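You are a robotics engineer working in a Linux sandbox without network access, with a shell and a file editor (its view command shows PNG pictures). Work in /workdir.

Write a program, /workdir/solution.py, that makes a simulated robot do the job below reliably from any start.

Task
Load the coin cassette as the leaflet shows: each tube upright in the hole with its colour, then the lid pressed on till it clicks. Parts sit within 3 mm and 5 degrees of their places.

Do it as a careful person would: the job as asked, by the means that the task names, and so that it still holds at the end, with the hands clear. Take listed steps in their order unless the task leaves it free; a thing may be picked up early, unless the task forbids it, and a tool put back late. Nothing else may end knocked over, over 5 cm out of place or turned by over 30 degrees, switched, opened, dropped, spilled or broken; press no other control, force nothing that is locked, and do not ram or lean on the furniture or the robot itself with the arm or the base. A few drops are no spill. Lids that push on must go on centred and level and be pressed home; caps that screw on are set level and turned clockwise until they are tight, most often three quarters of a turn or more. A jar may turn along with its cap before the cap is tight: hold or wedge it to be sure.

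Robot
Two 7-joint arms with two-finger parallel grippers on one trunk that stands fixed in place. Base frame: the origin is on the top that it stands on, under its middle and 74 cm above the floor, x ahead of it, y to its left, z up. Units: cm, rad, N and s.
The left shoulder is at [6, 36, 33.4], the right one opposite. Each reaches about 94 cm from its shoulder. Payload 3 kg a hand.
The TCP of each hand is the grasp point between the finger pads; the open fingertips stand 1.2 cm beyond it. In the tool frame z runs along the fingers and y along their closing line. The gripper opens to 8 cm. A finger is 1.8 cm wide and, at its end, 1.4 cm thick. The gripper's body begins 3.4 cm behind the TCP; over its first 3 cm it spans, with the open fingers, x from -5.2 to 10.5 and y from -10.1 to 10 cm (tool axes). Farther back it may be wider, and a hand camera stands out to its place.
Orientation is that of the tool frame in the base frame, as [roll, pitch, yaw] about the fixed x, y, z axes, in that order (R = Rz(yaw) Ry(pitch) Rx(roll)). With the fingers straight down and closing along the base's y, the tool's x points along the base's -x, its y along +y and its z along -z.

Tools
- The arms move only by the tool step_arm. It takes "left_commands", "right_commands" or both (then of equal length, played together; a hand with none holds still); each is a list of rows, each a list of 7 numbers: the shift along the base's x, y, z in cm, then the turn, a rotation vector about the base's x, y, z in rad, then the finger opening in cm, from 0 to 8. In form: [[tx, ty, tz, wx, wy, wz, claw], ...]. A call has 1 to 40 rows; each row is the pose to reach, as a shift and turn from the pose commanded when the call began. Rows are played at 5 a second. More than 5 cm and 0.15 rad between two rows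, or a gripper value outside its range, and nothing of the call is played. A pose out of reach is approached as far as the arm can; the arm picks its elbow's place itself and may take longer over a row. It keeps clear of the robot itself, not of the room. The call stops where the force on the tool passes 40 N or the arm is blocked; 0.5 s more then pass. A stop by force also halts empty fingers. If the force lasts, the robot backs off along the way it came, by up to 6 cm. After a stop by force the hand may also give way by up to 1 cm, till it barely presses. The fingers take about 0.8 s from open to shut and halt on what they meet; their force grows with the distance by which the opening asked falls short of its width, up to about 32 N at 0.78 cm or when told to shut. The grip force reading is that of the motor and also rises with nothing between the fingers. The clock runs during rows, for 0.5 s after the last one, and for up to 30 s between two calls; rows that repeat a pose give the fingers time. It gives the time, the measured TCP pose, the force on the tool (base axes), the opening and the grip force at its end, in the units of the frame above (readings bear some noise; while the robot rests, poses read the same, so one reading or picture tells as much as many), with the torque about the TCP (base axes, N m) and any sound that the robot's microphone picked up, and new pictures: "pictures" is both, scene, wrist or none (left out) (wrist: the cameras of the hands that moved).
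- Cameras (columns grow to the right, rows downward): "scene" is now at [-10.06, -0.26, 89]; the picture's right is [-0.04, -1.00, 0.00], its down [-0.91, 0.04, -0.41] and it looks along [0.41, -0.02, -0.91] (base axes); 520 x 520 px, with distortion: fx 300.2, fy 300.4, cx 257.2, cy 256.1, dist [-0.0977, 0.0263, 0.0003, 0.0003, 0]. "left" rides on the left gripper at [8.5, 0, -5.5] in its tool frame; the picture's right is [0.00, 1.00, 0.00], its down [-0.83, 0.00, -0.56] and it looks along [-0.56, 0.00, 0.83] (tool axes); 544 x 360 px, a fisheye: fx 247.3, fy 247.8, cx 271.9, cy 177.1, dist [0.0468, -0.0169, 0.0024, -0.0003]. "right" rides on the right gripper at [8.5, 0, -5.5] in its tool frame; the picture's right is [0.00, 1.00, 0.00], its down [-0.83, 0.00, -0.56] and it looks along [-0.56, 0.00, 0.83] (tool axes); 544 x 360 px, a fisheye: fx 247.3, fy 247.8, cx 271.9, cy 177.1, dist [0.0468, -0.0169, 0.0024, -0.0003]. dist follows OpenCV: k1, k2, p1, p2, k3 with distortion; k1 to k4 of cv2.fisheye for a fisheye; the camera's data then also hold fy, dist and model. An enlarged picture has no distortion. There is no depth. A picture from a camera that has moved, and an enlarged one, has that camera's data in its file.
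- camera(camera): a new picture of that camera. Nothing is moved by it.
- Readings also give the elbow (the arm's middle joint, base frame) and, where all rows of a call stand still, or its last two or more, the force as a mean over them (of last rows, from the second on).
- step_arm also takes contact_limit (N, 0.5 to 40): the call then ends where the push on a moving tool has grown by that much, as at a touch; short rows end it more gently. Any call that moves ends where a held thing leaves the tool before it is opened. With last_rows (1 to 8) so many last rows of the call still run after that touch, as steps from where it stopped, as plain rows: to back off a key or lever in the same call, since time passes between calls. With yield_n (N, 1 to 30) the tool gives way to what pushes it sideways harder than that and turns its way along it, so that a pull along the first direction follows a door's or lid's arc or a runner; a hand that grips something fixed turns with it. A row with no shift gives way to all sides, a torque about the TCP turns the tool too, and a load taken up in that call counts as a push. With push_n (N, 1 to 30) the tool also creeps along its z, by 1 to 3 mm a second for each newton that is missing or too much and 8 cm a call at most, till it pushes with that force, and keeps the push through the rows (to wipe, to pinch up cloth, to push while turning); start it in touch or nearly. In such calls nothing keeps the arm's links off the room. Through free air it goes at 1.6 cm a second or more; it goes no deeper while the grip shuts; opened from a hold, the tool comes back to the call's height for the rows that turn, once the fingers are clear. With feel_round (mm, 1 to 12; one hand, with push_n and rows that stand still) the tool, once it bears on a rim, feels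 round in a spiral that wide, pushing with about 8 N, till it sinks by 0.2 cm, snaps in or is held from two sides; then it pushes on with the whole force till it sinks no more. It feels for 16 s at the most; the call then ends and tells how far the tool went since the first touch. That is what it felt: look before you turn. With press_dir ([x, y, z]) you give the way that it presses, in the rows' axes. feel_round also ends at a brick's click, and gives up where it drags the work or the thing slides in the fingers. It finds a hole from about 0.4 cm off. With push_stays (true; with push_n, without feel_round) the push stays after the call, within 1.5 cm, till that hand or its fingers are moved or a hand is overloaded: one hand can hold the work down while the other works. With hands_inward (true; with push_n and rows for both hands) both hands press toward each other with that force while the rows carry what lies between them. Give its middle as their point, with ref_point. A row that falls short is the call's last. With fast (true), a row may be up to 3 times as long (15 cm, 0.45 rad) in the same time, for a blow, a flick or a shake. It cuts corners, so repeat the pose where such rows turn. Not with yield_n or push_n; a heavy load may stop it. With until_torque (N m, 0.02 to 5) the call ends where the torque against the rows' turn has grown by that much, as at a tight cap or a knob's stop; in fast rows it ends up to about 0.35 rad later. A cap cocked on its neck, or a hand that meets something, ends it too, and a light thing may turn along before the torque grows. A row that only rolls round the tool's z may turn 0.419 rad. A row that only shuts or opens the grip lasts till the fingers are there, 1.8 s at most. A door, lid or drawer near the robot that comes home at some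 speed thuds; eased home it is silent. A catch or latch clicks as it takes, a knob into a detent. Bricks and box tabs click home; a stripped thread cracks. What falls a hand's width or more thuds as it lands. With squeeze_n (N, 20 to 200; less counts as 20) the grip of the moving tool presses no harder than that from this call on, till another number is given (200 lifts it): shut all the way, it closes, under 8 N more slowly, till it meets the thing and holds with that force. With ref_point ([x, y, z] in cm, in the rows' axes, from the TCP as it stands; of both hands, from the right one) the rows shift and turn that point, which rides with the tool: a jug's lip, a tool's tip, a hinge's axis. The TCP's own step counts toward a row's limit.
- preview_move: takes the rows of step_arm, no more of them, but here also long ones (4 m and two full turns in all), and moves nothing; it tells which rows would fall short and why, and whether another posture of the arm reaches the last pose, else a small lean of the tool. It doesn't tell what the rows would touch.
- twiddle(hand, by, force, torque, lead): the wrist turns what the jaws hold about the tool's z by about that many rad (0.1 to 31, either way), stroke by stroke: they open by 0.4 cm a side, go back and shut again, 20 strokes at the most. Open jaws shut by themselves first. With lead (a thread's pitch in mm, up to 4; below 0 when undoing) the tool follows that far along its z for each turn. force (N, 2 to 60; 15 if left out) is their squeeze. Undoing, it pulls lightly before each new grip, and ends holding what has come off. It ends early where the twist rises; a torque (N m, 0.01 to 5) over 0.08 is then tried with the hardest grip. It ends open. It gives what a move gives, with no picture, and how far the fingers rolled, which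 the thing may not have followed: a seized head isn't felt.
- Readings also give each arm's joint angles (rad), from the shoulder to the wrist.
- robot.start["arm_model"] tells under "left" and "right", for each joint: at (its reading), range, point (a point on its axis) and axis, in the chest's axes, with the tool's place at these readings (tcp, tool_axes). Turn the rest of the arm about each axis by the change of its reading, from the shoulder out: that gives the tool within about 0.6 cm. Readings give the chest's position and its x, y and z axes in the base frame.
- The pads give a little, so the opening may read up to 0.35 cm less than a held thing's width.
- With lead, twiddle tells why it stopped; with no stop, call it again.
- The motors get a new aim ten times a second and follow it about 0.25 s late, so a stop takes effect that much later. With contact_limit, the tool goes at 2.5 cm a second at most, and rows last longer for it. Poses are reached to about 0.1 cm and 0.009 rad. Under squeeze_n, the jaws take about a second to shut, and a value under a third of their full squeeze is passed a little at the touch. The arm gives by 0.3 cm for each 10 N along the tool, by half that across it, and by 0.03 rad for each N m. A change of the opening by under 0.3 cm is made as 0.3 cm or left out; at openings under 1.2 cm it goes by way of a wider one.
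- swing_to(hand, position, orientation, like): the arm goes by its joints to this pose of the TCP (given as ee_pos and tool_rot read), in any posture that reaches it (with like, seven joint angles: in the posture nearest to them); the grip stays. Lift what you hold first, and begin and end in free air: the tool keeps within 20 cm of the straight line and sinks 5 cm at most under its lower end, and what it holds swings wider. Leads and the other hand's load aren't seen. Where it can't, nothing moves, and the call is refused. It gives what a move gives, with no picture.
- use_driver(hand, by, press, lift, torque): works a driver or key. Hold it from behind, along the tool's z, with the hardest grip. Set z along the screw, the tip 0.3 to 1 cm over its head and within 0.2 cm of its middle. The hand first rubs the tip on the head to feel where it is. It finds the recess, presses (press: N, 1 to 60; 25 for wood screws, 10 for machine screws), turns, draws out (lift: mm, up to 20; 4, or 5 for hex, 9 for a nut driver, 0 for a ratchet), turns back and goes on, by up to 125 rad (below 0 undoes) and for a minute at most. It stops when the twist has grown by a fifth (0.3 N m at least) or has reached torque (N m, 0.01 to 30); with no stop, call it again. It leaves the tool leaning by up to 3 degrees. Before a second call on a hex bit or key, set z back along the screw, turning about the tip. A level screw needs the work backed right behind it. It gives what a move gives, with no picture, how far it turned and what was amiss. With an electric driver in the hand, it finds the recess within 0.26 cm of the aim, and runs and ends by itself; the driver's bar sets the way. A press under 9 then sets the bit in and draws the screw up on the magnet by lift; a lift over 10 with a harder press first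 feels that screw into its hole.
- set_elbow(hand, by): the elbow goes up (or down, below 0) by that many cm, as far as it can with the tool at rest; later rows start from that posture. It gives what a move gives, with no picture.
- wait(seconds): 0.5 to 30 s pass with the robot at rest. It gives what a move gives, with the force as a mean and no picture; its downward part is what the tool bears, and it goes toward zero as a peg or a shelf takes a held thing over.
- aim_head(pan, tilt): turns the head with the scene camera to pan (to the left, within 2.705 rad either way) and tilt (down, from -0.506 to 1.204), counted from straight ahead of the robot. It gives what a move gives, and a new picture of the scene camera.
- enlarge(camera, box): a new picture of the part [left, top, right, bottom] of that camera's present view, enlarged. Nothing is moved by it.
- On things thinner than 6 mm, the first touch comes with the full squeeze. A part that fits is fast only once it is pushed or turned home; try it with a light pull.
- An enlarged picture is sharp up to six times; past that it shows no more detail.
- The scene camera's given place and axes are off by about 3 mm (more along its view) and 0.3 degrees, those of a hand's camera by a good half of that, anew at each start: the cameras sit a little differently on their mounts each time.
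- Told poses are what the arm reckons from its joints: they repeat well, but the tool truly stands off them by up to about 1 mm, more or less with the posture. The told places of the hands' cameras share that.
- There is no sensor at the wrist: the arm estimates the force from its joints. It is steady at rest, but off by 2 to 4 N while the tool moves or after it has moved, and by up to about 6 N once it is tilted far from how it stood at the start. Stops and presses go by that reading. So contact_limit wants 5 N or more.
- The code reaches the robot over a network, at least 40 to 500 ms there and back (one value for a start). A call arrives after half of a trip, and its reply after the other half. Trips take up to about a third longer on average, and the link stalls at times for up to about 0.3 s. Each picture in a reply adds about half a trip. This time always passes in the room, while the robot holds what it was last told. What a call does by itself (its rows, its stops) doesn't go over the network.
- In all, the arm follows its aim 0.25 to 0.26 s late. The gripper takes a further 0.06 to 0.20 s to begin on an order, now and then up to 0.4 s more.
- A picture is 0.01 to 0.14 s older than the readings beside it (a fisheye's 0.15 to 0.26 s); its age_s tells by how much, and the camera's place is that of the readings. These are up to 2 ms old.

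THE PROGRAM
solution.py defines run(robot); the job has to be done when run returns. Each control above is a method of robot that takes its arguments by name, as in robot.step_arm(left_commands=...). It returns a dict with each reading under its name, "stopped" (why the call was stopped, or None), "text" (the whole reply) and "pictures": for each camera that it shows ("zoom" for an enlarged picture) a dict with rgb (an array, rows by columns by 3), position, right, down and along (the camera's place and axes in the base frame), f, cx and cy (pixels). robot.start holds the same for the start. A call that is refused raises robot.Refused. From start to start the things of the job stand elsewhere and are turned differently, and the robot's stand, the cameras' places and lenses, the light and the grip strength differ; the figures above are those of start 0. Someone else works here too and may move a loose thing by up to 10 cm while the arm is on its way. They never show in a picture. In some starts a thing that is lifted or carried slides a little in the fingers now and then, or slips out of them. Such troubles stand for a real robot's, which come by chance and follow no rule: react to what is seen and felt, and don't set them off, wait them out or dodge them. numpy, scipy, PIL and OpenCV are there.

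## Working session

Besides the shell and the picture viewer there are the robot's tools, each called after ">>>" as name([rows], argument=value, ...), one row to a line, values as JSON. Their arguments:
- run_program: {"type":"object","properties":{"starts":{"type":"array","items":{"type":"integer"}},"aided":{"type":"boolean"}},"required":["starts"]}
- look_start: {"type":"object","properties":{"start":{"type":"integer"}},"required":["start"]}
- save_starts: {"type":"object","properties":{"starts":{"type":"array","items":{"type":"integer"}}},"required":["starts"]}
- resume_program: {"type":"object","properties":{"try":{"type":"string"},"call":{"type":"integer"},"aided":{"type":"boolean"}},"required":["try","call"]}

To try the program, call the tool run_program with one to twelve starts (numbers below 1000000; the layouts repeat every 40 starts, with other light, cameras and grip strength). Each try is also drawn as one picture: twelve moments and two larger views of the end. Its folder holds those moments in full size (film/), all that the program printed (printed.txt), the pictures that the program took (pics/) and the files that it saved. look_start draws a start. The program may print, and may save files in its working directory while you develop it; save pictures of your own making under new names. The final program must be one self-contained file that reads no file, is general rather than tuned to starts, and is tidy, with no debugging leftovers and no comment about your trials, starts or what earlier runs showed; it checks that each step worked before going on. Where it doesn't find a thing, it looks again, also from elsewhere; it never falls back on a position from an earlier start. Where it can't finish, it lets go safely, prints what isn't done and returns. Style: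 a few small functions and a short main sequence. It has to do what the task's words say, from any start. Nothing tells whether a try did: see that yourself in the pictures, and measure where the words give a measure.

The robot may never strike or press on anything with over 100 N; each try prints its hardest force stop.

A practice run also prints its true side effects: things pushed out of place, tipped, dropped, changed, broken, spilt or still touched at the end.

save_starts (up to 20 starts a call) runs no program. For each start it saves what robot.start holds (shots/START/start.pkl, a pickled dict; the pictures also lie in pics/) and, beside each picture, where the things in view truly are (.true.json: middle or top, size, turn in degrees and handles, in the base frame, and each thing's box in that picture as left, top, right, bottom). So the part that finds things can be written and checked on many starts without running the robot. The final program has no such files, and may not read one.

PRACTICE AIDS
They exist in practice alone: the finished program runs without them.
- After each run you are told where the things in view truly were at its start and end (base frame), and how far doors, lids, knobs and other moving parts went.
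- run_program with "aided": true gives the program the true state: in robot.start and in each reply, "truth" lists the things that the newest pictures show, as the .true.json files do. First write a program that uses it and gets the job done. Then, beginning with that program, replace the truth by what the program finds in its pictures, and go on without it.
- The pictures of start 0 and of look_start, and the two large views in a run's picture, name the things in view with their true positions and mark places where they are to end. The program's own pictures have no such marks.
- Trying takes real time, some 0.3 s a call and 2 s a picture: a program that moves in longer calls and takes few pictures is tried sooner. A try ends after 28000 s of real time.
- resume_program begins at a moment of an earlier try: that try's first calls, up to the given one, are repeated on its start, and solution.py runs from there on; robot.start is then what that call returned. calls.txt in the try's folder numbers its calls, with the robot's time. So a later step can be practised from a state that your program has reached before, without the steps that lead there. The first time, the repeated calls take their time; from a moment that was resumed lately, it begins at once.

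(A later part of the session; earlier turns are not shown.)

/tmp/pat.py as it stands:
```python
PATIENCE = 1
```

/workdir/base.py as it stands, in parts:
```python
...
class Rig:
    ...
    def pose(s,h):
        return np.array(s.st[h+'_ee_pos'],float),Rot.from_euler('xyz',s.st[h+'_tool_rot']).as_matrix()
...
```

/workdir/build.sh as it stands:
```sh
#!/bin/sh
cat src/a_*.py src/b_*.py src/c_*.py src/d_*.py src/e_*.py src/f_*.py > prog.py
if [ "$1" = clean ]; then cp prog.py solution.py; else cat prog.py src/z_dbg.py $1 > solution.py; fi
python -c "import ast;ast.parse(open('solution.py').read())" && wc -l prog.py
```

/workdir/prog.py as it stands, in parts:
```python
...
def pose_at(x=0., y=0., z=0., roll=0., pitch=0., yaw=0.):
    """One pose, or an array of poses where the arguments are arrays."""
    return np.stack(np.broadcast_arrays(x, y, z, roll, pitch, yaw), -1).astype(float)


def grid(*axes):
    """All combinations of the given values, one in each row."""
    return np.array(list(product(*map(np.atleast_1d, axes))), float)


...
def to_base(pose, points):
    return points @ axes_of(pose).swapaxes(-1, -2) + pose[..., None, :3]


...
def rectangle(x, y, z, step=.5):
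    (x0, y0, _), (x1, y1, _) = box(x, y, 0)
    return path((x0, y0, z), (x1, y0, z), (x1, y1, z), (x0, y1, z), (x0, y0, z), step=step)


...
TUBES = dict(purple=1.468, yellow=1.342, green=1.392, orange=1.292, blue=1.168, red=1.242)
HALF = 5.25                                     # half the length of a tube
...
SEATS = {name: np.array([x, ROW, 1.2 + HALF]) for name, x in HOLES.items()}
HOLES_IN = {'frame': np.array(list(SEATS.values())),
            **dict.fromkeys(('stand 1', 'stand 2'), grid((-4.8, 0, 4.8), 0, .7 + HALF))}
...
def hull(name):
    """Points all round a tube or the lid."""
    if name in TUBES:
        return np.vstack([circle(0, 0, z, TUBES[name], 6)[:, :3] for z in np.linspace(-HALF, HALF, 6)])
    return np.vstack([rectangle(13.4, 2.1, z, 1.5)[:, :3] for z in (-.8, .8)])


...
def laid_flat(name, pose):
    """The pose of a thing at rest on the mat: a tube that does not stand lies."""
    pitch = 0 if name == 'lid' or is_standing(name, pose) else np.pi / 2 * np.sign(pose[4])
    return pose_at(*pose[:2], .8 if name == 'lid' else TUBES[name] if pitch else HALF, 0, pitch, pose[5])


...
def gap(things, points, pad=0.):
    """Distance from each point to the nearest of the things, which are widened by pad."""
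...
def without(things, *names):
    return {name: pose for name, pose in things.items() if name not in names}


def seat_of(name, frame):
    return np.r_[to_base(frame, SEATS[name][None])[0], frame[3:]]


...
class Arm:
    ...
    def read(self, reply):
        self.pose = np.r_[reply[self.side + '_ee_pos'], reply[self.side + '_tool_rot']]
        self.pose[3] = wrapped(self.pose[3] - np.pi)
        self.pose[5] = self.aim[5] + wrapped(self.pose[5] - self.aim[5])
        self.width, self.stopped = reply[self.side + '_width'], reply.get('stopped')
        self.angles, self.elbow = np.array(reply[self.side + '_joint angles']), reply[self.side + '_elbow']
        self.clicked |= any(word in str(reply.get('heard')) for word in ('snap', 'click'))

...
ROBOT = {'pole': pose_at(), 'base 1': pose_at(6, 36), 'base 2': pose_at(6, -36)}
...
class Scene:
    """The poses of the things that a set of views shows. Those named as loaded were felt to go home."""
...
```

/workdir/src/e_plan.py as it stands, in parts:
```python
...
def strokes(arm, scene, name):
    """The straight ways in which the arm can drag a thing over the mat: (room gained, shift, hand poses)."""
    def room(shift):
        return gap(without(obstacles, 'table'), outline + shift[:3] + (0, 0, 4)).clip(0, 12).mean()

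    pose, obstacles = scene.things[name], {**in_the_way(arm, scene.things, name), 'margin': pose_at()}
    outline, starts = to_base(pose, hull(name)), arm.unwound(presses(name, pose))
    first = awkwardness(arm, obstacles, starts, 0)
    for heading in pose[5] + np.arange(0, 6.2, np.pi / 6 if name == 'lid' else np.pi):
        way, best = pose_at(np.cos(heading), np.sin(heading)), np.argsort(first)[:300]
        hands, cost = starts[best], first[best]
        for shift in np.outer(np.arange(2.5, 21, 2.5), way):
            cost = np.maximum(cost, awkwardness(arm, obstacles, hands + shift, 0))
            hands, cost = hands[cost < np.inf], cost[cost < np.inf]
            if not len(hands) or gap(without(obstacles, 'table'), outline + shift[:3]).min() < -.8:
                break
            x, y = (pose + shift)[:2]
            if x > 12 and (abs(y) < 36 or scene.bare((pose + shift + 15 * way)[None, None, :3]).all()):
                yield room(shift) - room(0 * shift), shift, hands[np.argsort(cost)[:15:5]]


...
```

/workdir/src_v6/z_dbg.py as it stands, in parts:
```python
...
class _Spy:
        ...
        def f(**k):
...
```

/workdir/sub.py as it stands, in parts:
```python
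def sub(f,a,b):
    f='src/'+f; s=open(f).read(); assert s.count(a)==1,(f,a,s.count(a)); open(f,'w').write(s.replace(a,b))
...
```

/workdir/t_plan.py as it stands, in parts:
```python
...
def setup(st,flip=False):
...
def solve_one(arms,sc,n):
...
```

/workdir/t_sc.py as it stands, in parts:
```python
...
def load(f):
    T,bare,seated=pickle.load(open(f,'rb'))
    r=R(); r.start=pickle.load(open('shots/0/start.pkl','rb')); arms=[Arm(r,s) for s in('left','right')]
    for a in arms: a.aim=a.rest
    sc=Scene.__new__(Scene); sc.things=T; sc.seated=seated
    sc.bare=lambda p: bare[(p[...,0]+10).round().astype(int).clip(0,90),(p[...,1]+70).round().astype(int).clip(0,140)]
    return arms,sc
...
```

```bash
cd /workdir && cat t_mc.py; python - <<'EOF'
import pickle,numpy as np
C=pickle.load(open('scenes.pkl','rb'))
for st in sorted(C):
    T=C[st][0]; f=lambda n:f"({T[n][0]:.0f},{T[n][1]:.0f},{np.degrees(T[n][5])%180:.0f})"
    print(st,'lid',f('lid'),'frame',f('frame'),'leaf',f('leaflet'),' '.join(f(n)+('S' if abs(T[n][4])<.1 else 'L') for n in ['purple','yellow','green','orange','blue','red'] if n in T and T[n][2]<5.5))
EOF
```

```text
from t_plan import *
def sample(seed):
    rng=np.random.default_rng(seed); st=int(rng.choice(sorted(C))); arms,sc=setup(st); names=list(SEATS); k=rng.integers(7); n=names[k]
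    if any(x not in sc.things for x in names): return sample(seed+100000)
    for m in names[:k]: sc.things[m]=seat_of(m,sc.things['frame']); sc.seated.append(m)
    look=to_base(sc.things['frame'],(SEATS[n]-(0,8,0))[None])[0]
    for _ in range(1000):
        u=min(1,rng.random()*1.3); p=sc.things[n][:2]*(1-u)+look[:2]*u+rng.normal(size=2)*(3 if n=='lid' else 7)
        yaw=rng.random()*6.28 if n!='lid' else sc.things[n][5]+u*wrapped(sc.things['frame'][5]-sc.things[n][5],np.pi)+rng.normal()*.2
        pose=laid_flat(n,pose_at(*p,0,0,np.pi/2,yaw)); o=to_base(pose,hull(n))
        if gap(without(sc.things,n,'table'),o).min()>-.05 and p[0]>0: sc.things[n]=pose; return st,arms,sc,n
if __name__=='__main__':
    for seed in (range(int(sys.argv[1]),int(sys.argv[2])) if len(sys.argv)==3 and int(sys.argv[2])-int(sys.argv[1])>5 else map(int,sys.argv[1:])):
        st,arms,sc,n=sample(seed); T=time.time(); loc=to_local(sc.things['frame'],sc.things[n][None,:3])[0]; a=np.degrees(wrapped(sc.things[n][5]-sc.things['frame'][5],np.pi))
        print(seed,st,f'({loc[0]:.0f},{loc[1]:.0f},{a:.0f}d)',solve_one(arms,sc,n),f'{time.time()-T:.0f}s',flush=True)
0 lid (19,-6,57) frame (40,-1,101) leaf (50,-3,0) (47,-29,0)S (22,13,0)S (12,-25,0)S
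1 lid (16,-21,11) frame (40,-9,78) leaf (53,-13,2) (48,-29,0)S (34,9,0)S (42,-44,0)S
2 lid (18,-11,84) frame (37,2,97) leaf (50,-1,3) (52,-31,0)S (23,9,0)S (43,-17,0)S
3 lid (21,-20,95) frame (34,-6,78) leaf (49,6,6) (23,-37,0)S (20,14,0)S (29,-49,0)S
4 lid (13,-4,103) frame (32,-9,85) leaf (50,-14,2) (43,-9,0)S (51,13,147)L (42,-32,0)S
5 lid (10,-13,99) frame (25,-14,68) leaf (38,-20,3) (1,-16,0)S (28,18,0)S (33,-33,0)S
6 lid (27,-6,110) frame (45,1,90) leaf (53,-10,1) (22,-36,0)S (16,2,0)S (17,-45,0)S
7 lid (24,12,102) frame (24,-17,173) leaf (47,-14,179) (19,-32,0)S (41,-5,0)S (42,-38,0)S
8 lid (8,-16,174) frame (35,-9,76) leaf (48,-10,180) (21,-31,0)S (39,15,0)S (29,-49,0)S
9 lid (19,3,133) frame (41,-1,85) leaf (52,-9,1) (18,-28,0)S (25,31,0)S (26,-23,0)S
10 lid (15,-3,86) frame (25,-6,87) leaf (43,-11,178) (37,-11,0)S (27,17,0)S (5,-14,0)S
11 lid (19,-17,85) frame (42,0,81) leaf (53,-1,176) (29,-15,0)S (28,18,0)S (48,-22,0)S
12 lid (14,5,78) frame (37,10,95) leaf (47,8,0) (28,-4,0)S (19,24,0)S (48,-16,0)S
13 lid (21,-10,171) frame (41,-2,85) leaf (51,-6,176) (44,-30,29)L (19,22,0)S (10,-24,0)S
14 lid (15,16,33) frame (37,10,83) leaf (53,4,1) (26,-21,177)L (37,49,0)S (13,-2,0)S
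15 lid (17,-10,135) frame (39,-11,84) leaf (51,-3,177) (43,-30,0)S (17,14,0)S (26,-51,0)S
16 lid (16,1,87) frame (34,-17,92) leaf (48,-18,177) (12,-50,81)L (35,25,0)S (25,-21,0)S
17 lid (23,-9,1) frame (46,2,85) leaf (53,-9,179) (48,-36,0)S (23,29,0)S (17,-29,0)S
18 lid (14,-4,90) frame (37,-8,77) leaf (49,-7,179) (23,-17,0)S (39,18,0)S (35,-50,0)S
19 lid (16,-9,92) frame (26,-8,92) leaf (42,-1,180) (37,-13,0)S (14,11,0)S (15,-27,0)S
20 lid (17,-4,100) frame (38,-7,105) leaf (51,-8,1) (26,-34,0)S (23,19,0)S (39,-48,0)S
21 lid (15,-9,90) frame (35,-12,93) leaf (53,-9,1) (50,-41,0)S (32,12,0)S (46,-22,0)S
22 lid (13,18,60) frame (37,10,103) leaf (48,10,179) (43,-20,0)S (28,48,0)S (18,-1,0)S
23 lid (17,-10,81) frame (39,-12,109) leaf (51,-15,3) (24,-35,0)S (42,27,0)S (19,-39,0)S
24 lid (15,-15,39) frame (38,-7,88) leaf (53,-11,180) (47,-31,0)S (8,12,153)L (48,-19,0)S
25 lid (21,-22,111) frame (39,-7,103) leaf (53,-3,180) (48,-25,0)S (18,27,0)S (29,-43,58)L
26 lid (22,-28,78) frame (34,-5,170) leaf (53,-14,0) (15,7,0)S (44,-39,0)S
27 lid (15,-11,65) frame (30,-14,90) leaf (48,-16,178) (41,-30,0)S (24,25,0)S (20,-45,0)S
28 lid (15,-14,92) frame (36,-10,90) leaf (54,-10,180) (48,-11,0)S (28,-4,0)S (46,-36,0)S
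29 lid (20,-15,90) frame (34,-15,106) leaf (47,-13,5) (12,-22,0)S (22,3,0)S (39,-40,0)S
```

```bash
cd /workdir; python - <<'EOF'
import pickle,numpy as np
exec(open('prog.py').read())
np.set_printoptions(precision=1,suppress=True,linewidth=200)
C=pickle.load(open('scenes.pkl','rb'))
F=np.array([C[s][0]['frame'][:2] for s in C]); L=np.array([C[s][0]['leaflet'][:2] for s in C]); M=(F+L)/2
print('frame',F.mean(0),F.std(0),'leaf',L.mean(0),L.std(0),'wall',np.array([C[s][0]['wall'][0] for s in C]).round())
for n in ['lid',*TUBES]:
    S=[k for k,s in enumerate(C) if n in C[s][0]]; P=np.array([C[s][0][n] for s in C if n in C[s][0]]); D=P[:,:2]-M[S]
    g=[gap(without(C[s][0],n,'table',*(('stand 1','stand 2') if C[s][0][n][2]>5.5 else ())),to_base(C[s][0][n],hull(n))).min() for s in C if n in C[s][0]]
    print(n,D.mean(0),D.std(0),D.min(0),D.max(0),'in stand',(P[:,2]>5.5).sum(),'gaps',np.sort(g)[:8])
for s in list(C)[:30]:
    T=C[s][0]; print(s,[(T[n][:2].round().tolist(),round(np.degrees(T[n][5])%180)) for n in ('stand 1','stand 2') if n in T],end='; ')
EOF
```

```text
frame [35.9 -5.7] [5.4 7.5] leaf [49.6 -7.4] [3.7 7.5] wall [74. 74. 73. 74. 74. 74. 76. 70. 71. 74. 60. 76. 74. 78. 78. 76. 74. 74. 70. 66. 74. 70. 74. 70. 64. 74. 76. 74. 74. 74.]
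lid [-25.6  -1.2] [ 4.5 10.3] [-33.6 -19.5] [-11.5  27.9] in stand 0 gaps [1.8 2.  2.2 2.4 2.6 2.9 3.1 3.3]
purple [ -9.5 -19.6] [12.4 10.7] [-30.9 -37.1] [7.8 2.5] in stand 1 gaps [0.8 1.6 2.3 3.  3.2 3.6 3.7 3.9]
yellow [-16.1  23.8] [11.1 10.6] [-37.1   6.1] [10.2 42.4] in stand 0 gaps [1.7 1.9 3.  3.7 3.9 4.1 4.2 4.4]
green [-12.7 -24.9] [13.4 11.7] [-35.8 -48.9] [ 6.6 -3.8] in stand 0 gaps [-0.   2.3  2.3  2.6  2.6  2.6  2.7  3.1]
orange [-9. 21.] [9.2 5.9] [-28.    6.9] [ 2.1 28.5] in stand 30 gaps [2.  2.  2.1 2.1 2.2 2.2 2.2 2.2]
blue [ -9.9 -21.7] [6.1 3.6] [-24.1 -30.3] [  0.1 -11.6] in stand 30 gaps [2.7 4.4 4.5 5.  5.4 5.4 5.7 6.2]
red [-8.8 25.6] [8.8 5.9] [-24.9  11.4] [ 2.2 33.3] in stand 30 gaps [2.  2.  2.1 2.1 2.2 2.2 2.2 2.2]
0 [([24.0, -28.0], 89), ([43.0, 29.0], 87)]; 13 [([33.0, -31.0], 116), ([40.0, 29.0], 78)]; 14 [([34.0, 36.0], 93), ([38.0, -17.0], 86)]; 15 [([37.0, 19.0], 57), ([21.0, -35.0], 98)]; 23 [([26.0, 14.0], 85), ([35.0, -38.0], 109)]; 24 [([23.0, 8.0], 97), ([38.0, -31.0], 100)]; 25 [([21.0, 10.0], 50), ([34.0, -31.0], 90)]; 27 [([38.0, 11.0], 119), ([33.0, -44.0], 90)]; 29 [([37.0, 11.0], 94), ([21.0, -40.0], 112)]; 4 [([43.0, 21.0], 61), ([31.0, -41.0], 98)]; 5 [([11.0, 12.0], 81), ([22.0, -39.0], 90)]; 7 [([36.0, 18.0], 95), ([32.0, -40.0], 87)]; 6 [([34.0, 21.0], 88), ([45.0, -32.0], 96)]; 11 [([37.0, 30.0], 87), ([39.0, -31.0], 103)]; 2 [([34.0, -24.0], 80), ([38.0, 29.0], 104)]; 9 [([42.0, -27.0], 67), ([39.0, 25.0], 61)]; 1 [([22.0, 4.0], 106), ([31.0, -38.0], 88)]; 3 [([31.0, 20.0], 88), ([36.0, -35.0], 64)]; 8 [([17.0, 3.0], 51), ([40.0, -35.0], 80)]; 10 [([36.0, 23.0], 96), ([30.0, -33.0], 82)]; 12 [([36.0, -20.0], 118), ([39.0, 40.0], 98)]; 16 [([37.0, 7.0], 83), ([21.0, -38.0], 77)]; 17 [([24.0, 8.0], 109), ([36.0, -34.0],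 97)]; 18 [([29.0, 17.0], 90), ([26.0, -36.0], 61)]; 19 [([34.0, 18.0], 84), ([33.0, -33.0], 93)]; 20 [([42.0, 18.0], 93), ([36.0, -32.0], 103)]; 21 [([42.0, 18.0], 116), ([37.0, -39.0], 108)]; 22 [([30.0, -16.0], 74), ([39.0, 39.0], 109)]; 26 [([44.0, 18.0], 65), ([38.0, -26.0], 78)]; 28 [([42.0, 16.0], 97), ([30.0, -38.0], 58)]; 
```

```bash
cd /workdir && cat > t_mc2.py <<'EOF'
# Monte Carlo of fresh layouts
from t_plan import *
def layout(seed):
    rng=np.random.default_rng(seed); st=int(rng.choice(sorted(C))); T0,B0=C[st][:2]
    T={k:v.copy() for k,v in T0.items() if k in ('leaflet','tape','wall','table',*ROBOT)}
    M=(T0['frame'][:2]+T0['leaflet'][:2])/2; N=rng.normal
    def outline(n):
        k=n.split()[0]
        return hull(n) if n in SEATS else np.vstack([rectangle(*{'frame':(13.9,4.35),'stand':(8,3.6)}[k],.3,1)[:,:3],rectangle(5,1,.3,1)[:,:3]])
    def place(n,f):
        for _ in range(2000):
            p=f(); o=to_base(p,outline(n))
            if gap(without(T,'table'),o).min()>1.8 and p[0]>0 and o[:,0].max()<T['wall'][0]-6 and (n not in TUBES or p[0]<T['leaflet'][0]+3): T[n]=p; return
        raise KeyError
    try:
        place('frame',lambda: pose_at(*(T0['frame'][:2]+N(size=2)*(3,4)),yaw=-np.pi/2+(N()*.2 if rng.random()>.1 else rng.random()*6.28)))
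        place('lid',lambda: pose_at(*(M+(-25.6,-1)+N(size=2)*(6,11)),.8,yaw=np.pi/2+(N()*.25 if rng.random()>.5 else rng.random()*6.28)))
        place('stand 1',lambda: pose_at(*(M+(-9,24)+N(size=2)*(9,6)),yaw=np.pi/2+N()*.35))
        place('stand 2',lambda: pose_at(*(M+(-10,-26)+N(size=2)*(7,5)),yaw=np.pi/2+N()*.35))
        for n,s,x in (('orange',1,-4.8),('red',1,0),('blue',2,4.8)): T[n]=pose_at(*to_base(T[f'stand {s}'],np.array([[x,0,.7+HALF]]))[0])
        for n,m,s in (('purple',(-10,-21),(13,11)),('yellow',(-16,24),(11,11)),('green',(-12,-24),(13,12))):
            ly=rng.random()<.1
            place(n,lambda: laid_flat(n,pose_at(*(M+m+N(size=2)*s),0,0,np.pi/2*ly,rng.random()*6.28*ly)))
    except KeyError: return layout(seed+100000)
    G=grid(np.arange(-10,80.1,1),np.arange(-70,70.1,1),.5)
    B=(B0.ravel()|(gap({k:v for k,v in T0.items() if k in SEATS or k in HOLES_IN},G)<3))&(gap({k:v for k,v in T.items() if k in HOLES_IN},G)>1)
    return T,B.reshape(91,141)
def scene_of(T,B):
    sc=Scene.__new__(Scene); sc.things={k:v.copy() for k,v in T.items()}; sc.seated=[]
    sc.bare=lambda p: B[(p[...,0]+10).round().astype(int).clip(0,90),(p[...,1]+70).round().astype(int).clip(0,140)]
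    return sc
if __name__=='__main__':
    only=[a for a in sys.argv[1:] if a in SEATS]; A=[int(a) for a in sys.argv[1:] if a not in SEATS]
    for seed in (range(*A) if len(A)==2 and A[1]-A[0]>15 and not only else A):
        arms,_=setup(0); sc=scene_of(*layout(seed)); s=f'{seed}: '; T=time.time()
        for n in SEATS:
            if not only or n in only: s+=solve_one(arms,sc,n)
            sc.things[n]=seat_of(n,sc.things['frame']); sc.seated.append(n)
        print(s,f'{time.time()-T:.0f}s',flush=True)
EOF
export OMP_NUM_THREADS=1; (nohup python t_mc2.py 0 60 > mcA0.txt 2>&1 &) ; (nohup python t_mc2.py 60 120 > mcA1.txt 2>&1 &) ; sleep 420; cat mcA0.txt mcA1.txt | cut -c1-170
```

```text
0: pLz15 yRz15 gRz15(g75 [ 19 -37]) gRz15 oRz15 bLz15 rRz15 lLz19  6s
1: pLz18 yLz18(g48 [28 32]) yLz15 gRz14(g-15 [41 -6]) gRz15 oRz18 bLz15 rLz15(g-40 [34 39]) rLz22 lLz19  27s
2: pRz15 yRz15 gRz14(g75 [ 20 -36]) gRz15 oLz15 bLz15 rLz15 lRz19  6s
3: pRz15 yRz15 gRz14(g-48 [ 19 -33]) gRz15 oLz15 bLz15 rRz15 lLDRAG([40 -7]>[ 43 -10]) lRz19  54s
4: pRz18 yRz15 gRz15 oRz15 bRz15(g-48 [ 29 -35]) bRz23 rLz15 lRz18(g30 [ 22 -28]) lLz19  18s
5: pRz15 yRz15 gRz14(g65 [ 18 -48]) gRz15 oRz15 bLz15 rRz15 lLz19  6s
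6: pRz15(g75 [ 15 -44]) pRz18 yLz18 gRz15 oRz15 bLz15 rRz15 lLz19  6s
7: pRz14(g55 [ 18 -51]) pRz15 yRz15 gLz15 oRz15 bLz15 rRz18 lLz19  6s
8: pRz14(g-48 [ 26 -38]) pRz15 yRz15 gRz14(g75 [ 15 -45]) gRz15 oLz15 bLz15 rLz15 lLz19  9s
9: pRz15 yRz15 gRz15(g75 [ 15 -28]) gRz15 oLz18(g65 [23 33]) oLz18 bLz15 rLz15(g-55 [25 38]) rLz22 lLz8(g15 [25  3]) lLz19  25s
10: pRz15 yRz15 gRz18 oRz15 bRz15(g65 [ 30 -34]) bRz15 rRz15 lLz19  7s
11: pRz15 yRz15 gRz15 oRz18 bRz15(g65 [ 27 -30]) bRz15 rRz15 lLz19  7s
12: pRz15(g30 [ 25 -43]) pRz15 yLz15 gRz14(g40 [ 26 -55]) gRz15 oRz15 bLz18 rRz15 lLz19  10s
13: pRz18(g75 [ 14 -27]) pRz15 yRz15 gRz18(g55 [ 23 -27]) gLz15 oLz15 bLz18 rRz15 lRz18(g-15 [7 8]) lLz19  13s
14: pRz23(g-48 [ 18 -33]) pLz15 yLz15 gRz18(g75 [ 13 -25]) gLz15 oRz16t bLz15 rRz16t lRz12(g15 [10 17]) lLz19  19s
15: pRz14(g65 [  9 -53]) pRz18 yRz16t gLz12(g-90 [ 18 -17]) gRz14(g75 [51 24]) gLz15 oLz15 bRz15(g75 [ 28 -35]) bRz18 rLz15 lLz19  19s
16: pRz23 yLz14(g-55 [ 6 20]) yLz18 gRz18 oLz15 bLz15 rRz22 lLz19  22s
17: pRz15 yLz14(g55 [24 30]) yRz15 gRz14(g30 [ 35 -43]) gRz15 oRz18 bLz15 rLz15(g40 [34 41]) rLz22 lLz19  21s
18: pRz15 yRz15 gRz15 oRz15 bRz15(g55 [ 26 -31]) bLz18 rRz15 lLz19  7s
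19: pRz18(g-48 [ 19 -34]) pLz15 yRz15 gRz15 oRz15 bLz15 rRz15 lLz19  9s
20: pLz15 yRz18 gRz15(g40 [ 25 -53]) gLz15 oRz15 bLz15 rRz15 lLz19  6s
21: pLz15 yLz15 gRz14(g65 [ 23 -43]) gRz23 oRz15 bRz15 rLz15(g65 [24 29]) rLz15 lRz19  20s
22: pLz18 yLz18(g-55 [42 26]) yLz15 gLz15 oRz15 bRz15(g40 [ 34 -40]) bRz18 rRz15 lLz18(g-15 [10 -4]) lLz19  11s
23: pRz15(g65 [ 20 -26]) pRz18 yLz15(g75 [ 9 24]) yLz18 gRz14(g65 [ 13 -50]) gRz22 oRz15 bRz15(g75 [ 22 -36]) bRz18 rRz15 lLz19  23s
24: pRz14(g-48 [ 25 -21]) pRz23 yLz23(g-55 [17 29]) yLz15 gRz12(g140 [ 18 -27]) gLz15(g65 [ 36 -45]) gLz15 oRz15 bLz18 rRz15 lRz19  28s
25: pRz18 yRz15 gRz18 oRz15 bRz15(g75 [ 22 -35]) bRz18 rRz18 lLz19  7s
26: pRz15 yLz14(g48 [30 41]) yLz15 gRz15(g-48 [ 20 -29]) gRz15 oLz15 bLz15 rLz23 lLz19  13s
27: pLz22 yLz15 gLz15 oRz15 bLz15 rRz15 lRz8(g30 [12 -8]) lLz19  7s
60: pRz15(g-48 [ 28 -35]) pRz23 yRz15 **green FAIL [  0.5 -46.5   0. ] oLz15 bRz15(g65 [ 18 -47]) bRz18t rRz17t lLz18(g-15 [12 -5]) lLz19  136s
61: pRz18 yRz15 gRz18 oLz18(g55 [30 36]) oLz18 bLz18 rLz15(g48 [28 40]) rLz23 lRz18(g30 [11  2]) lLz19  22s
62: pRz15 yRz15 gLz15 oRz15 bLz15 rRz15 lLz19  3s
63: pRz15 yRz15 gRz15(g55 [ 26 -45]) gRz18 oLz15 bLz15 rLz15 lLz19  7s
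64: pLz15 yLz15 gRz23 oLz15 bLz15 rRz23 lRz18(g30 [17 -5]) lRz23  16s
65: pRz23(g-48 [ 12 -49]) pRz15 yLz23(g-30 [10 -5]) yRz15 gRz23(g40 [ 19 -57]) gRz15 oLz15 bLz15 rRz23t lLz18(g15 [  1 -17]) lLz19  95s
66: pRz23 yLz14(g-55 [26 32]) yRz15 gLz15 oLz15 bRz15 rLz15 lLz18(g30 [22 -8]) lRz19  20s
67: pLz15 yLz18(g75 [23  7]) yLz15 gRz18(g55 [ 28 -41]) gLz15 oRz15 bRz18 rRz15 lLz19  9s
68: pRz18 yRz15 gRz15 oLz18 bLz15 rLz22 lRz19  6s
69: pRz18(g75 [ 18 -46]) pLz15 yRz15 gRz23 oRz15 bLz15 rRz15 lRz19  21s
70: pLz15 yRz15 gLz15 oRz15 bLz15 rRz16t lLDRAG([ 14 -14]>[ 12 -11]) lLz19  14s
71: pRz15 yLz15 gRz18 oLz15 bLz15 rRz15 lLz19  5s
72: pRz15 yRz15 gRz15(g48 [ 27 -43]) gRz15 oRz15 bLz15 rLz15 lLz12(g15 [11 -2]) lLz19  10s
73: pLz15 yRz15 gLz15(g75 [ 37 -32]) gRz15 oRz15 bRz15(g55 [ 22 -27]) bRz15 rRz15 lRz12(g30 [12  2]) lRz19  10s
```

```bash
cd /workdir && cat > e.py <<'EOF'
from sub import *
sub('e_plan.py',"if x > 12 and (abs(y)","if x > min(12, pose[0] - 1) and (abs(y)")
sub('e_plan.py',"hands[np.argsort(cost)[:15:5]]","hands[np.argsort(cost)[:18:3]]")
EOF
python e.py; echo 'PATIENCE=5' > /tmp/pat.py; ./build.sh /tmp/pat.py
```

```text
1238 prog.py
```

>>> resume_program(try="044_start31", call=407)

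```text
start 31: the program ran to its end; ended at 1476 s after 276 calls; force stops 0; side effects: none; picture: runs/048_start31/film.png
truly, at the start (base frame, cm): cassette frame middle [30.0, -12.6, 6.4], turned -84.0 degrees; two euro tube middle [16.5, -29.7, 5.3], turned 136.0 degrees; one euro tube middle [21.5, 29.8, 1.3], turned -18.0 degrees; twenty cent tube middle [18.4, 9.5, 6.0], turned -80.0 degrees; ten cent tube middle [27.8, -38.2, 6.0], turned -119.0 degrees; five cent tube middle [19.9, 14.1, 6.0], turned -91.0 degrees; cassette lid middle [3.6, -14.6, 0.8], turned -27.0 degrees; leaflet middle [53.0, -15.5, 13.3], turned -92.0 degrees; masking tape middle [55.8, -63.0, 1.3], turned -90.0 degrees; tube stand middle [19.9, 14.1, 1.4], turned -108.0 degrees
truly, at the end (base frame, cm): cassette frame middle [30.0, -12.6, 6.4], turned -84.0 degrees; two euro tube middle [29.4, -3.1, 6.5], turned -16.0 degrees; one euro tube middle [29.7, -6.9, 6.5], turned -125.0 degrees; fifty cent tube middle [30.1, -10.6, 6.5], turned -103.0 degrees; twenty cent tube middle [30.6, -14.4, 6.5], turned 121.0 degrees; ten cent tube middle [31.0, -18.2, 6.5], turned -72.0 degrees; five cent tube middle [31.4, -22.0, 6.5], turned -16.0 degrees; cassette lid middle [30.4, -12.5, 12.7], turned -84.0 degrees
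frame: not where it was expected
frame: not where it was expected
done
```

```bash
cd /workdir && grep -v 'preview\|vote\|set_elbow\|swing_to' runs/048_start31/log.txt | sed 's/SURVEY \(.\).*; lid/SURVEY \1 lid/' | cut -c1-250; grep -c preview runs/048_start31/log.txt
```

```text
[5 31s] SURVEY 4 lid 2.15 (2.9,-14.7,0.8 p0 y153) ['red', 'blue', 'orange', 'green', 'yellow', 'purple'] wall 64.5
[63 113s] PLAN lid left there [29.99 66.02 41.97  0.    0.15  1.57] [32.   40.   41.97  0.    0.33  1.05] [ 13.1  -18.65  18.     0.     0.5    0.52] [ 13.1  -18.65  14.     0.     0.5    0.52] grip [-4.69  8.55 -5.62  0.   -0.5   2.15] top 14 DRAG [
[63 113s]   carry [ 13.1  -18.65   3.48   0.     0.5    0.52] [ 14.23 -16.42   3.48   0.     0.5    0.52] [ 14.23 -16.42  14.     0.     0.5    0.52]
[68 126s]   fit lid [2.927, -14.657, 0.8, 0.0, 0.0, 2.674] -> [3.398, -14.567, 0.845, 0.0, 0.0, 2.67] q [0.6, 0.6, 0.6, 0.6, 0.6, 0.6, 0.6, 0.6, 0.81, 0.6] col 0.78
[70 132s]   step left {'contact_limit': 8} [13.53, -18.63, 3.76] F [1.9, 0.4, 1.2] w 0.0  
[71 134s]   step left {'contact_limit': 6} [13.58, -18.59, 3.1] F [0.8, -0.1, 1.2] w 0.0 stopped in row 9 (left hand): the force on the tool changed by as much as was asked; the c 
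[72 136s]   step left {'push_n': 8, 'press_dir': [0, 0, -1]} [13.61, -18.62, 3.08] F [2.4, 2.0, 7.0] w 0.0  
[73 138s]   step left {'push_n': 8, 'press_dir': [0, 0, -1]} [14.73, -16.47, 3.08] F [2.2, -0.2, 8.5] w 0.0  
[89 179s] SURVEY 4 lid 2.28 (4.2,-12.5,0.8 p0 y333) ['red', 'blue', 'orange', 'green', 'yellow', 'purple'] wall 64.5
[115 212s] PLAN lid left there [30.   66.   42.   -0.    0.15  1.57] [22.   24.   42.   -0.    0.21  0.55] [  4.22 -12.53  41.     0.     0.26  -0.48] [  4.22 -12.53  14.     0.     0.26  -0.48] grip [ 0.23  0.   -0.86  0.   -0.26  0.  ] top 41 STAND
[115 212s]   carry [  4.22 -12.53  41.     0.     0.26  -0.48] [22.   -8.   41.    0.    0.26 -0.5 ] [39.   27.    8.    0.    0.26 -0.52] [39.   27.    7.69  0.    0.26 -0.52]
[119 223s]   fit lid [4.216, -12.53, 0.8, 0.0, 0.0, -0.48] -> [4.669, -12.189, 0.772, 0.0, 0.0, -0.477] q [0.87, 0.87, 0.87, 0.87, 0.87, 0.87, 0.87, 0.87, 0.87, 0.87] col 0.61
[122 232s]   step left {'contact_limit': 8} [4.69, -12.21, 1.72] F [0.6, -0.6, 1.4] w 6.6  
[128 248s]   step left {'contact_limit': 15} [38.98, 27.04, 7.69] F [-0.7, -1.1, 0.4] w 4.16  
[130 253s]   step left {'contact_limit': 6} [38.98, 26.98, 1.69] F [-0.3, 2.5, 9.4] w 4.16  
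[140 287s] SURVEY 4 lid 1.99 (38.4,26.7,0.8 p0 y330) ['red', 'blue', 'orange', 'green', 'yellow', 'purple'] wall 64.5
[144 298s] PLAN lid right there [ 29.98 -65.95  42.04   0.     0.15   4.71] [38.45 26.75 18.    0.    0.    5.76] [38.45 26.75 14.    0.    0.    5.76] grip [ 0.   0.  -0.7  0.   0.   0. ] top 19 SEAT 
[144 298s]   carry [38.45 26.75 18.    0.    0.    5.76] [ 39.9  -11.04  18.9    0.     0.     4.83] [ 39.9  -11.04  18.9    0.     0.     4.83]
[148 309s]   fit lid [38.446, 26.748, 0.8, 0.0, 0.0, 5.758] -> [39.426, 26.498, 0.975, 0.0, 0.0, 5.764] q [0.87, 0.87, 0.87, 0.87, 0.87, 0.87, 0.87, 0.87, 0.87, 0.87] col 0.68
[151 317s]   step right {'contact_limit': 8} [39.48, 26.45, 1.4] F [-0.7, -0.5, 0.1] w 6.58  
[156 329s]   step right {'contact_limit': 15} [39.9, -11.1, 18.81] F [-0.3, 0.4, -1.0] w 4.16  
[157 336s] RETRY frame: not where it was expected
[157 336s]   fit frame [29.57, -12.242, 0.0, 0.0, 0.0, 4.828] -> [28.559, -12.336, 0.52, 0.002, -0.0, 4.826] q [0.21, 0.38, 0.35, 0.36, 0.37, 0.32, 0.34, 0.23, 0.35, 0.23] col 0.64
[162 355s]   step right {'contact_limit': 15} [38.98, 32.93, 7.46] F [0.1, -1.0, -0.7] w 4.16  
[164 361s]   step right {'contact_limit': 6} [39.02, 32.95, 1.45] F [-0.3, -0.2, 0.1] w 4.16  
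[192 442s] SURVEY 8 lid 3.86 (38.3,32.7,0.8 p0 y150) ['red', 'blue', 'orange', 'green', 'yellow', 'purple'] wall 64.5
[196 457s] PLAN lid right there [ 30.   -66.    42.     0.     0.15   4.71] [38.34 32.7  18.    0.    0.    5.76] [38.34 32.7  14.    0.    0.    5.76] grip [ 0.   0.  -0.7  0.   0.   0. ] top 19 SEAT 
[196 457s]   carry [38.34 32.7  15.    0.    0.    5.76] [ 39.96 -11.35  18.9    0.     0.     4.83] [ 39.96 -11.35  18.9    0.     0.     4.83]
[200 467s]   fit lid [38.336, 32.705, 0.8, 0.0, 0.0, 5.764] -> [38.871, 32.714, 0.964, 0.0, 0.0, 5.756] q [0.87, 0.87, 0.87, 0.87, 0.87, 0.87, 0.87, 0.87, 0.87, 0.87] col 0.70
[203 474s]   step right {'contact_limit': 8} [38.88, 32.7, 1.51] F [-0.6, 0.0, -1.1] w 6.58  
[209 486s]   step right {'contact_limit': 15} [39.93, -11.35, 18.85] F [-0.1, -0.1, -1.2] w 4.16  
[210 493s] RETRY frame: not where it was expected
[210 493s]   fit frame [29.63, -12.516, 0.0, 0.0, 0.0, 4.825] -> [28.653, -12.147, 0.477, 0.002, -0.0, 4.823] q [0.23, 0.37, 0.37, 0.38, 0.37, 0.31, 0.36, 0.38, 0.38, 0.23] col 0.67
[215 510s]   step right {'contact_limit': 15} [42.01, 24.01, 7.52] F [0.2, -0.1, -1.6] w 4.16  
[217 515s]   step right {'contact_limit': 6} [42.01, 23.98, 1.51] F [0.4, 0.0, 0.0] w 4.16  
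[239 584s] SURVEY 8 lid 4.41 (41.1,24.0,0.8 p0 y330) ['red', 'blue', 'orange', 'green', 'yellow', 'purple'] wall 64.5
[243 599s] PLAN lid left there [30.   66.   42.    0.    0.15  1.57] [41.09 24.03 18.    0.    0.    2.62] [41.09 24.03 14.    0.    0.    2.62] grip [ 0.   0.  -0.7  0.   0.   0. ] top 19 SEAT 
[243 599s]   carry [41.09 24.03 15.    0.    0.    2.62] [ 16.59 -13.77  18.9    0.     0.     1.69] [ 16.59 -13.77  18.9    0.     0.     1.69]
[246 607s]   fit lid [41.09, 24.032, 0.8, 0.0, 0.0, 2.624] -> [41.596, 24.003, 0.751, 0.0, 0.0, 2.616] q [0.89, 0.89, 0.89, 0.89, 0.89, 0.89, 0.89, 0.89, 0.89, 0.89] col 0.80
[249 613s]   step left {'contact_limit': 8} [41.58, 23.99, 1.48] F [-0.2, -0.2, 0.6] w 6.58  
[254 624s]   step left {'contact_limit': 15} [16.64, -13.79, 18.84] F [0.6, 0.0, -0.6] w 4.16  
[255 631s]   fit frame [29.609, -12.274, 0.0, 0.0, 0.0, 4.827] -> [29.858, -12.719, -0.095, 0.001, -0.0, 4.824] q [0.64, 0.64, 0.64, 0.64, 0.64, 0.64, 0.47, 0.64, 0.64, 0.64] col 1.03
[256 639s]   fit lid [0.0, 0.0, -0.7, 0.0, 0.0, 0.0] -> [0.026, 0.106, -0.726, -0.001, 0.001, -0.001] q [0.52, 0.75, 0.75, 0.43, 0.43, 0.37] col 0.32
[260 651s]   step left {'contact_limit': 8} [30.36, -12.74, 13.5] F [-0.2, 1.5, 2.6] w 4.16 stopped in row 22 (left hand): the force on the tool changed by as much as was asked; the  
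[261 657s]   step left {'contact_limit': 22} [30.39, -12.71, 13.36] F [-0.1, -0.3, -2.7] w 4.16 stopped in row 14 (left hand): the force on the tool changed by as much as was asked; the  snap
[273 687s] SURVEY 4 lid inf (29.9,-12.2,12.7 p0 y277) ['red', 'blue', 'orange', 'green', 'yellow', 'purple', 'lid'] wall 64.5
[273 687s] END
66
```

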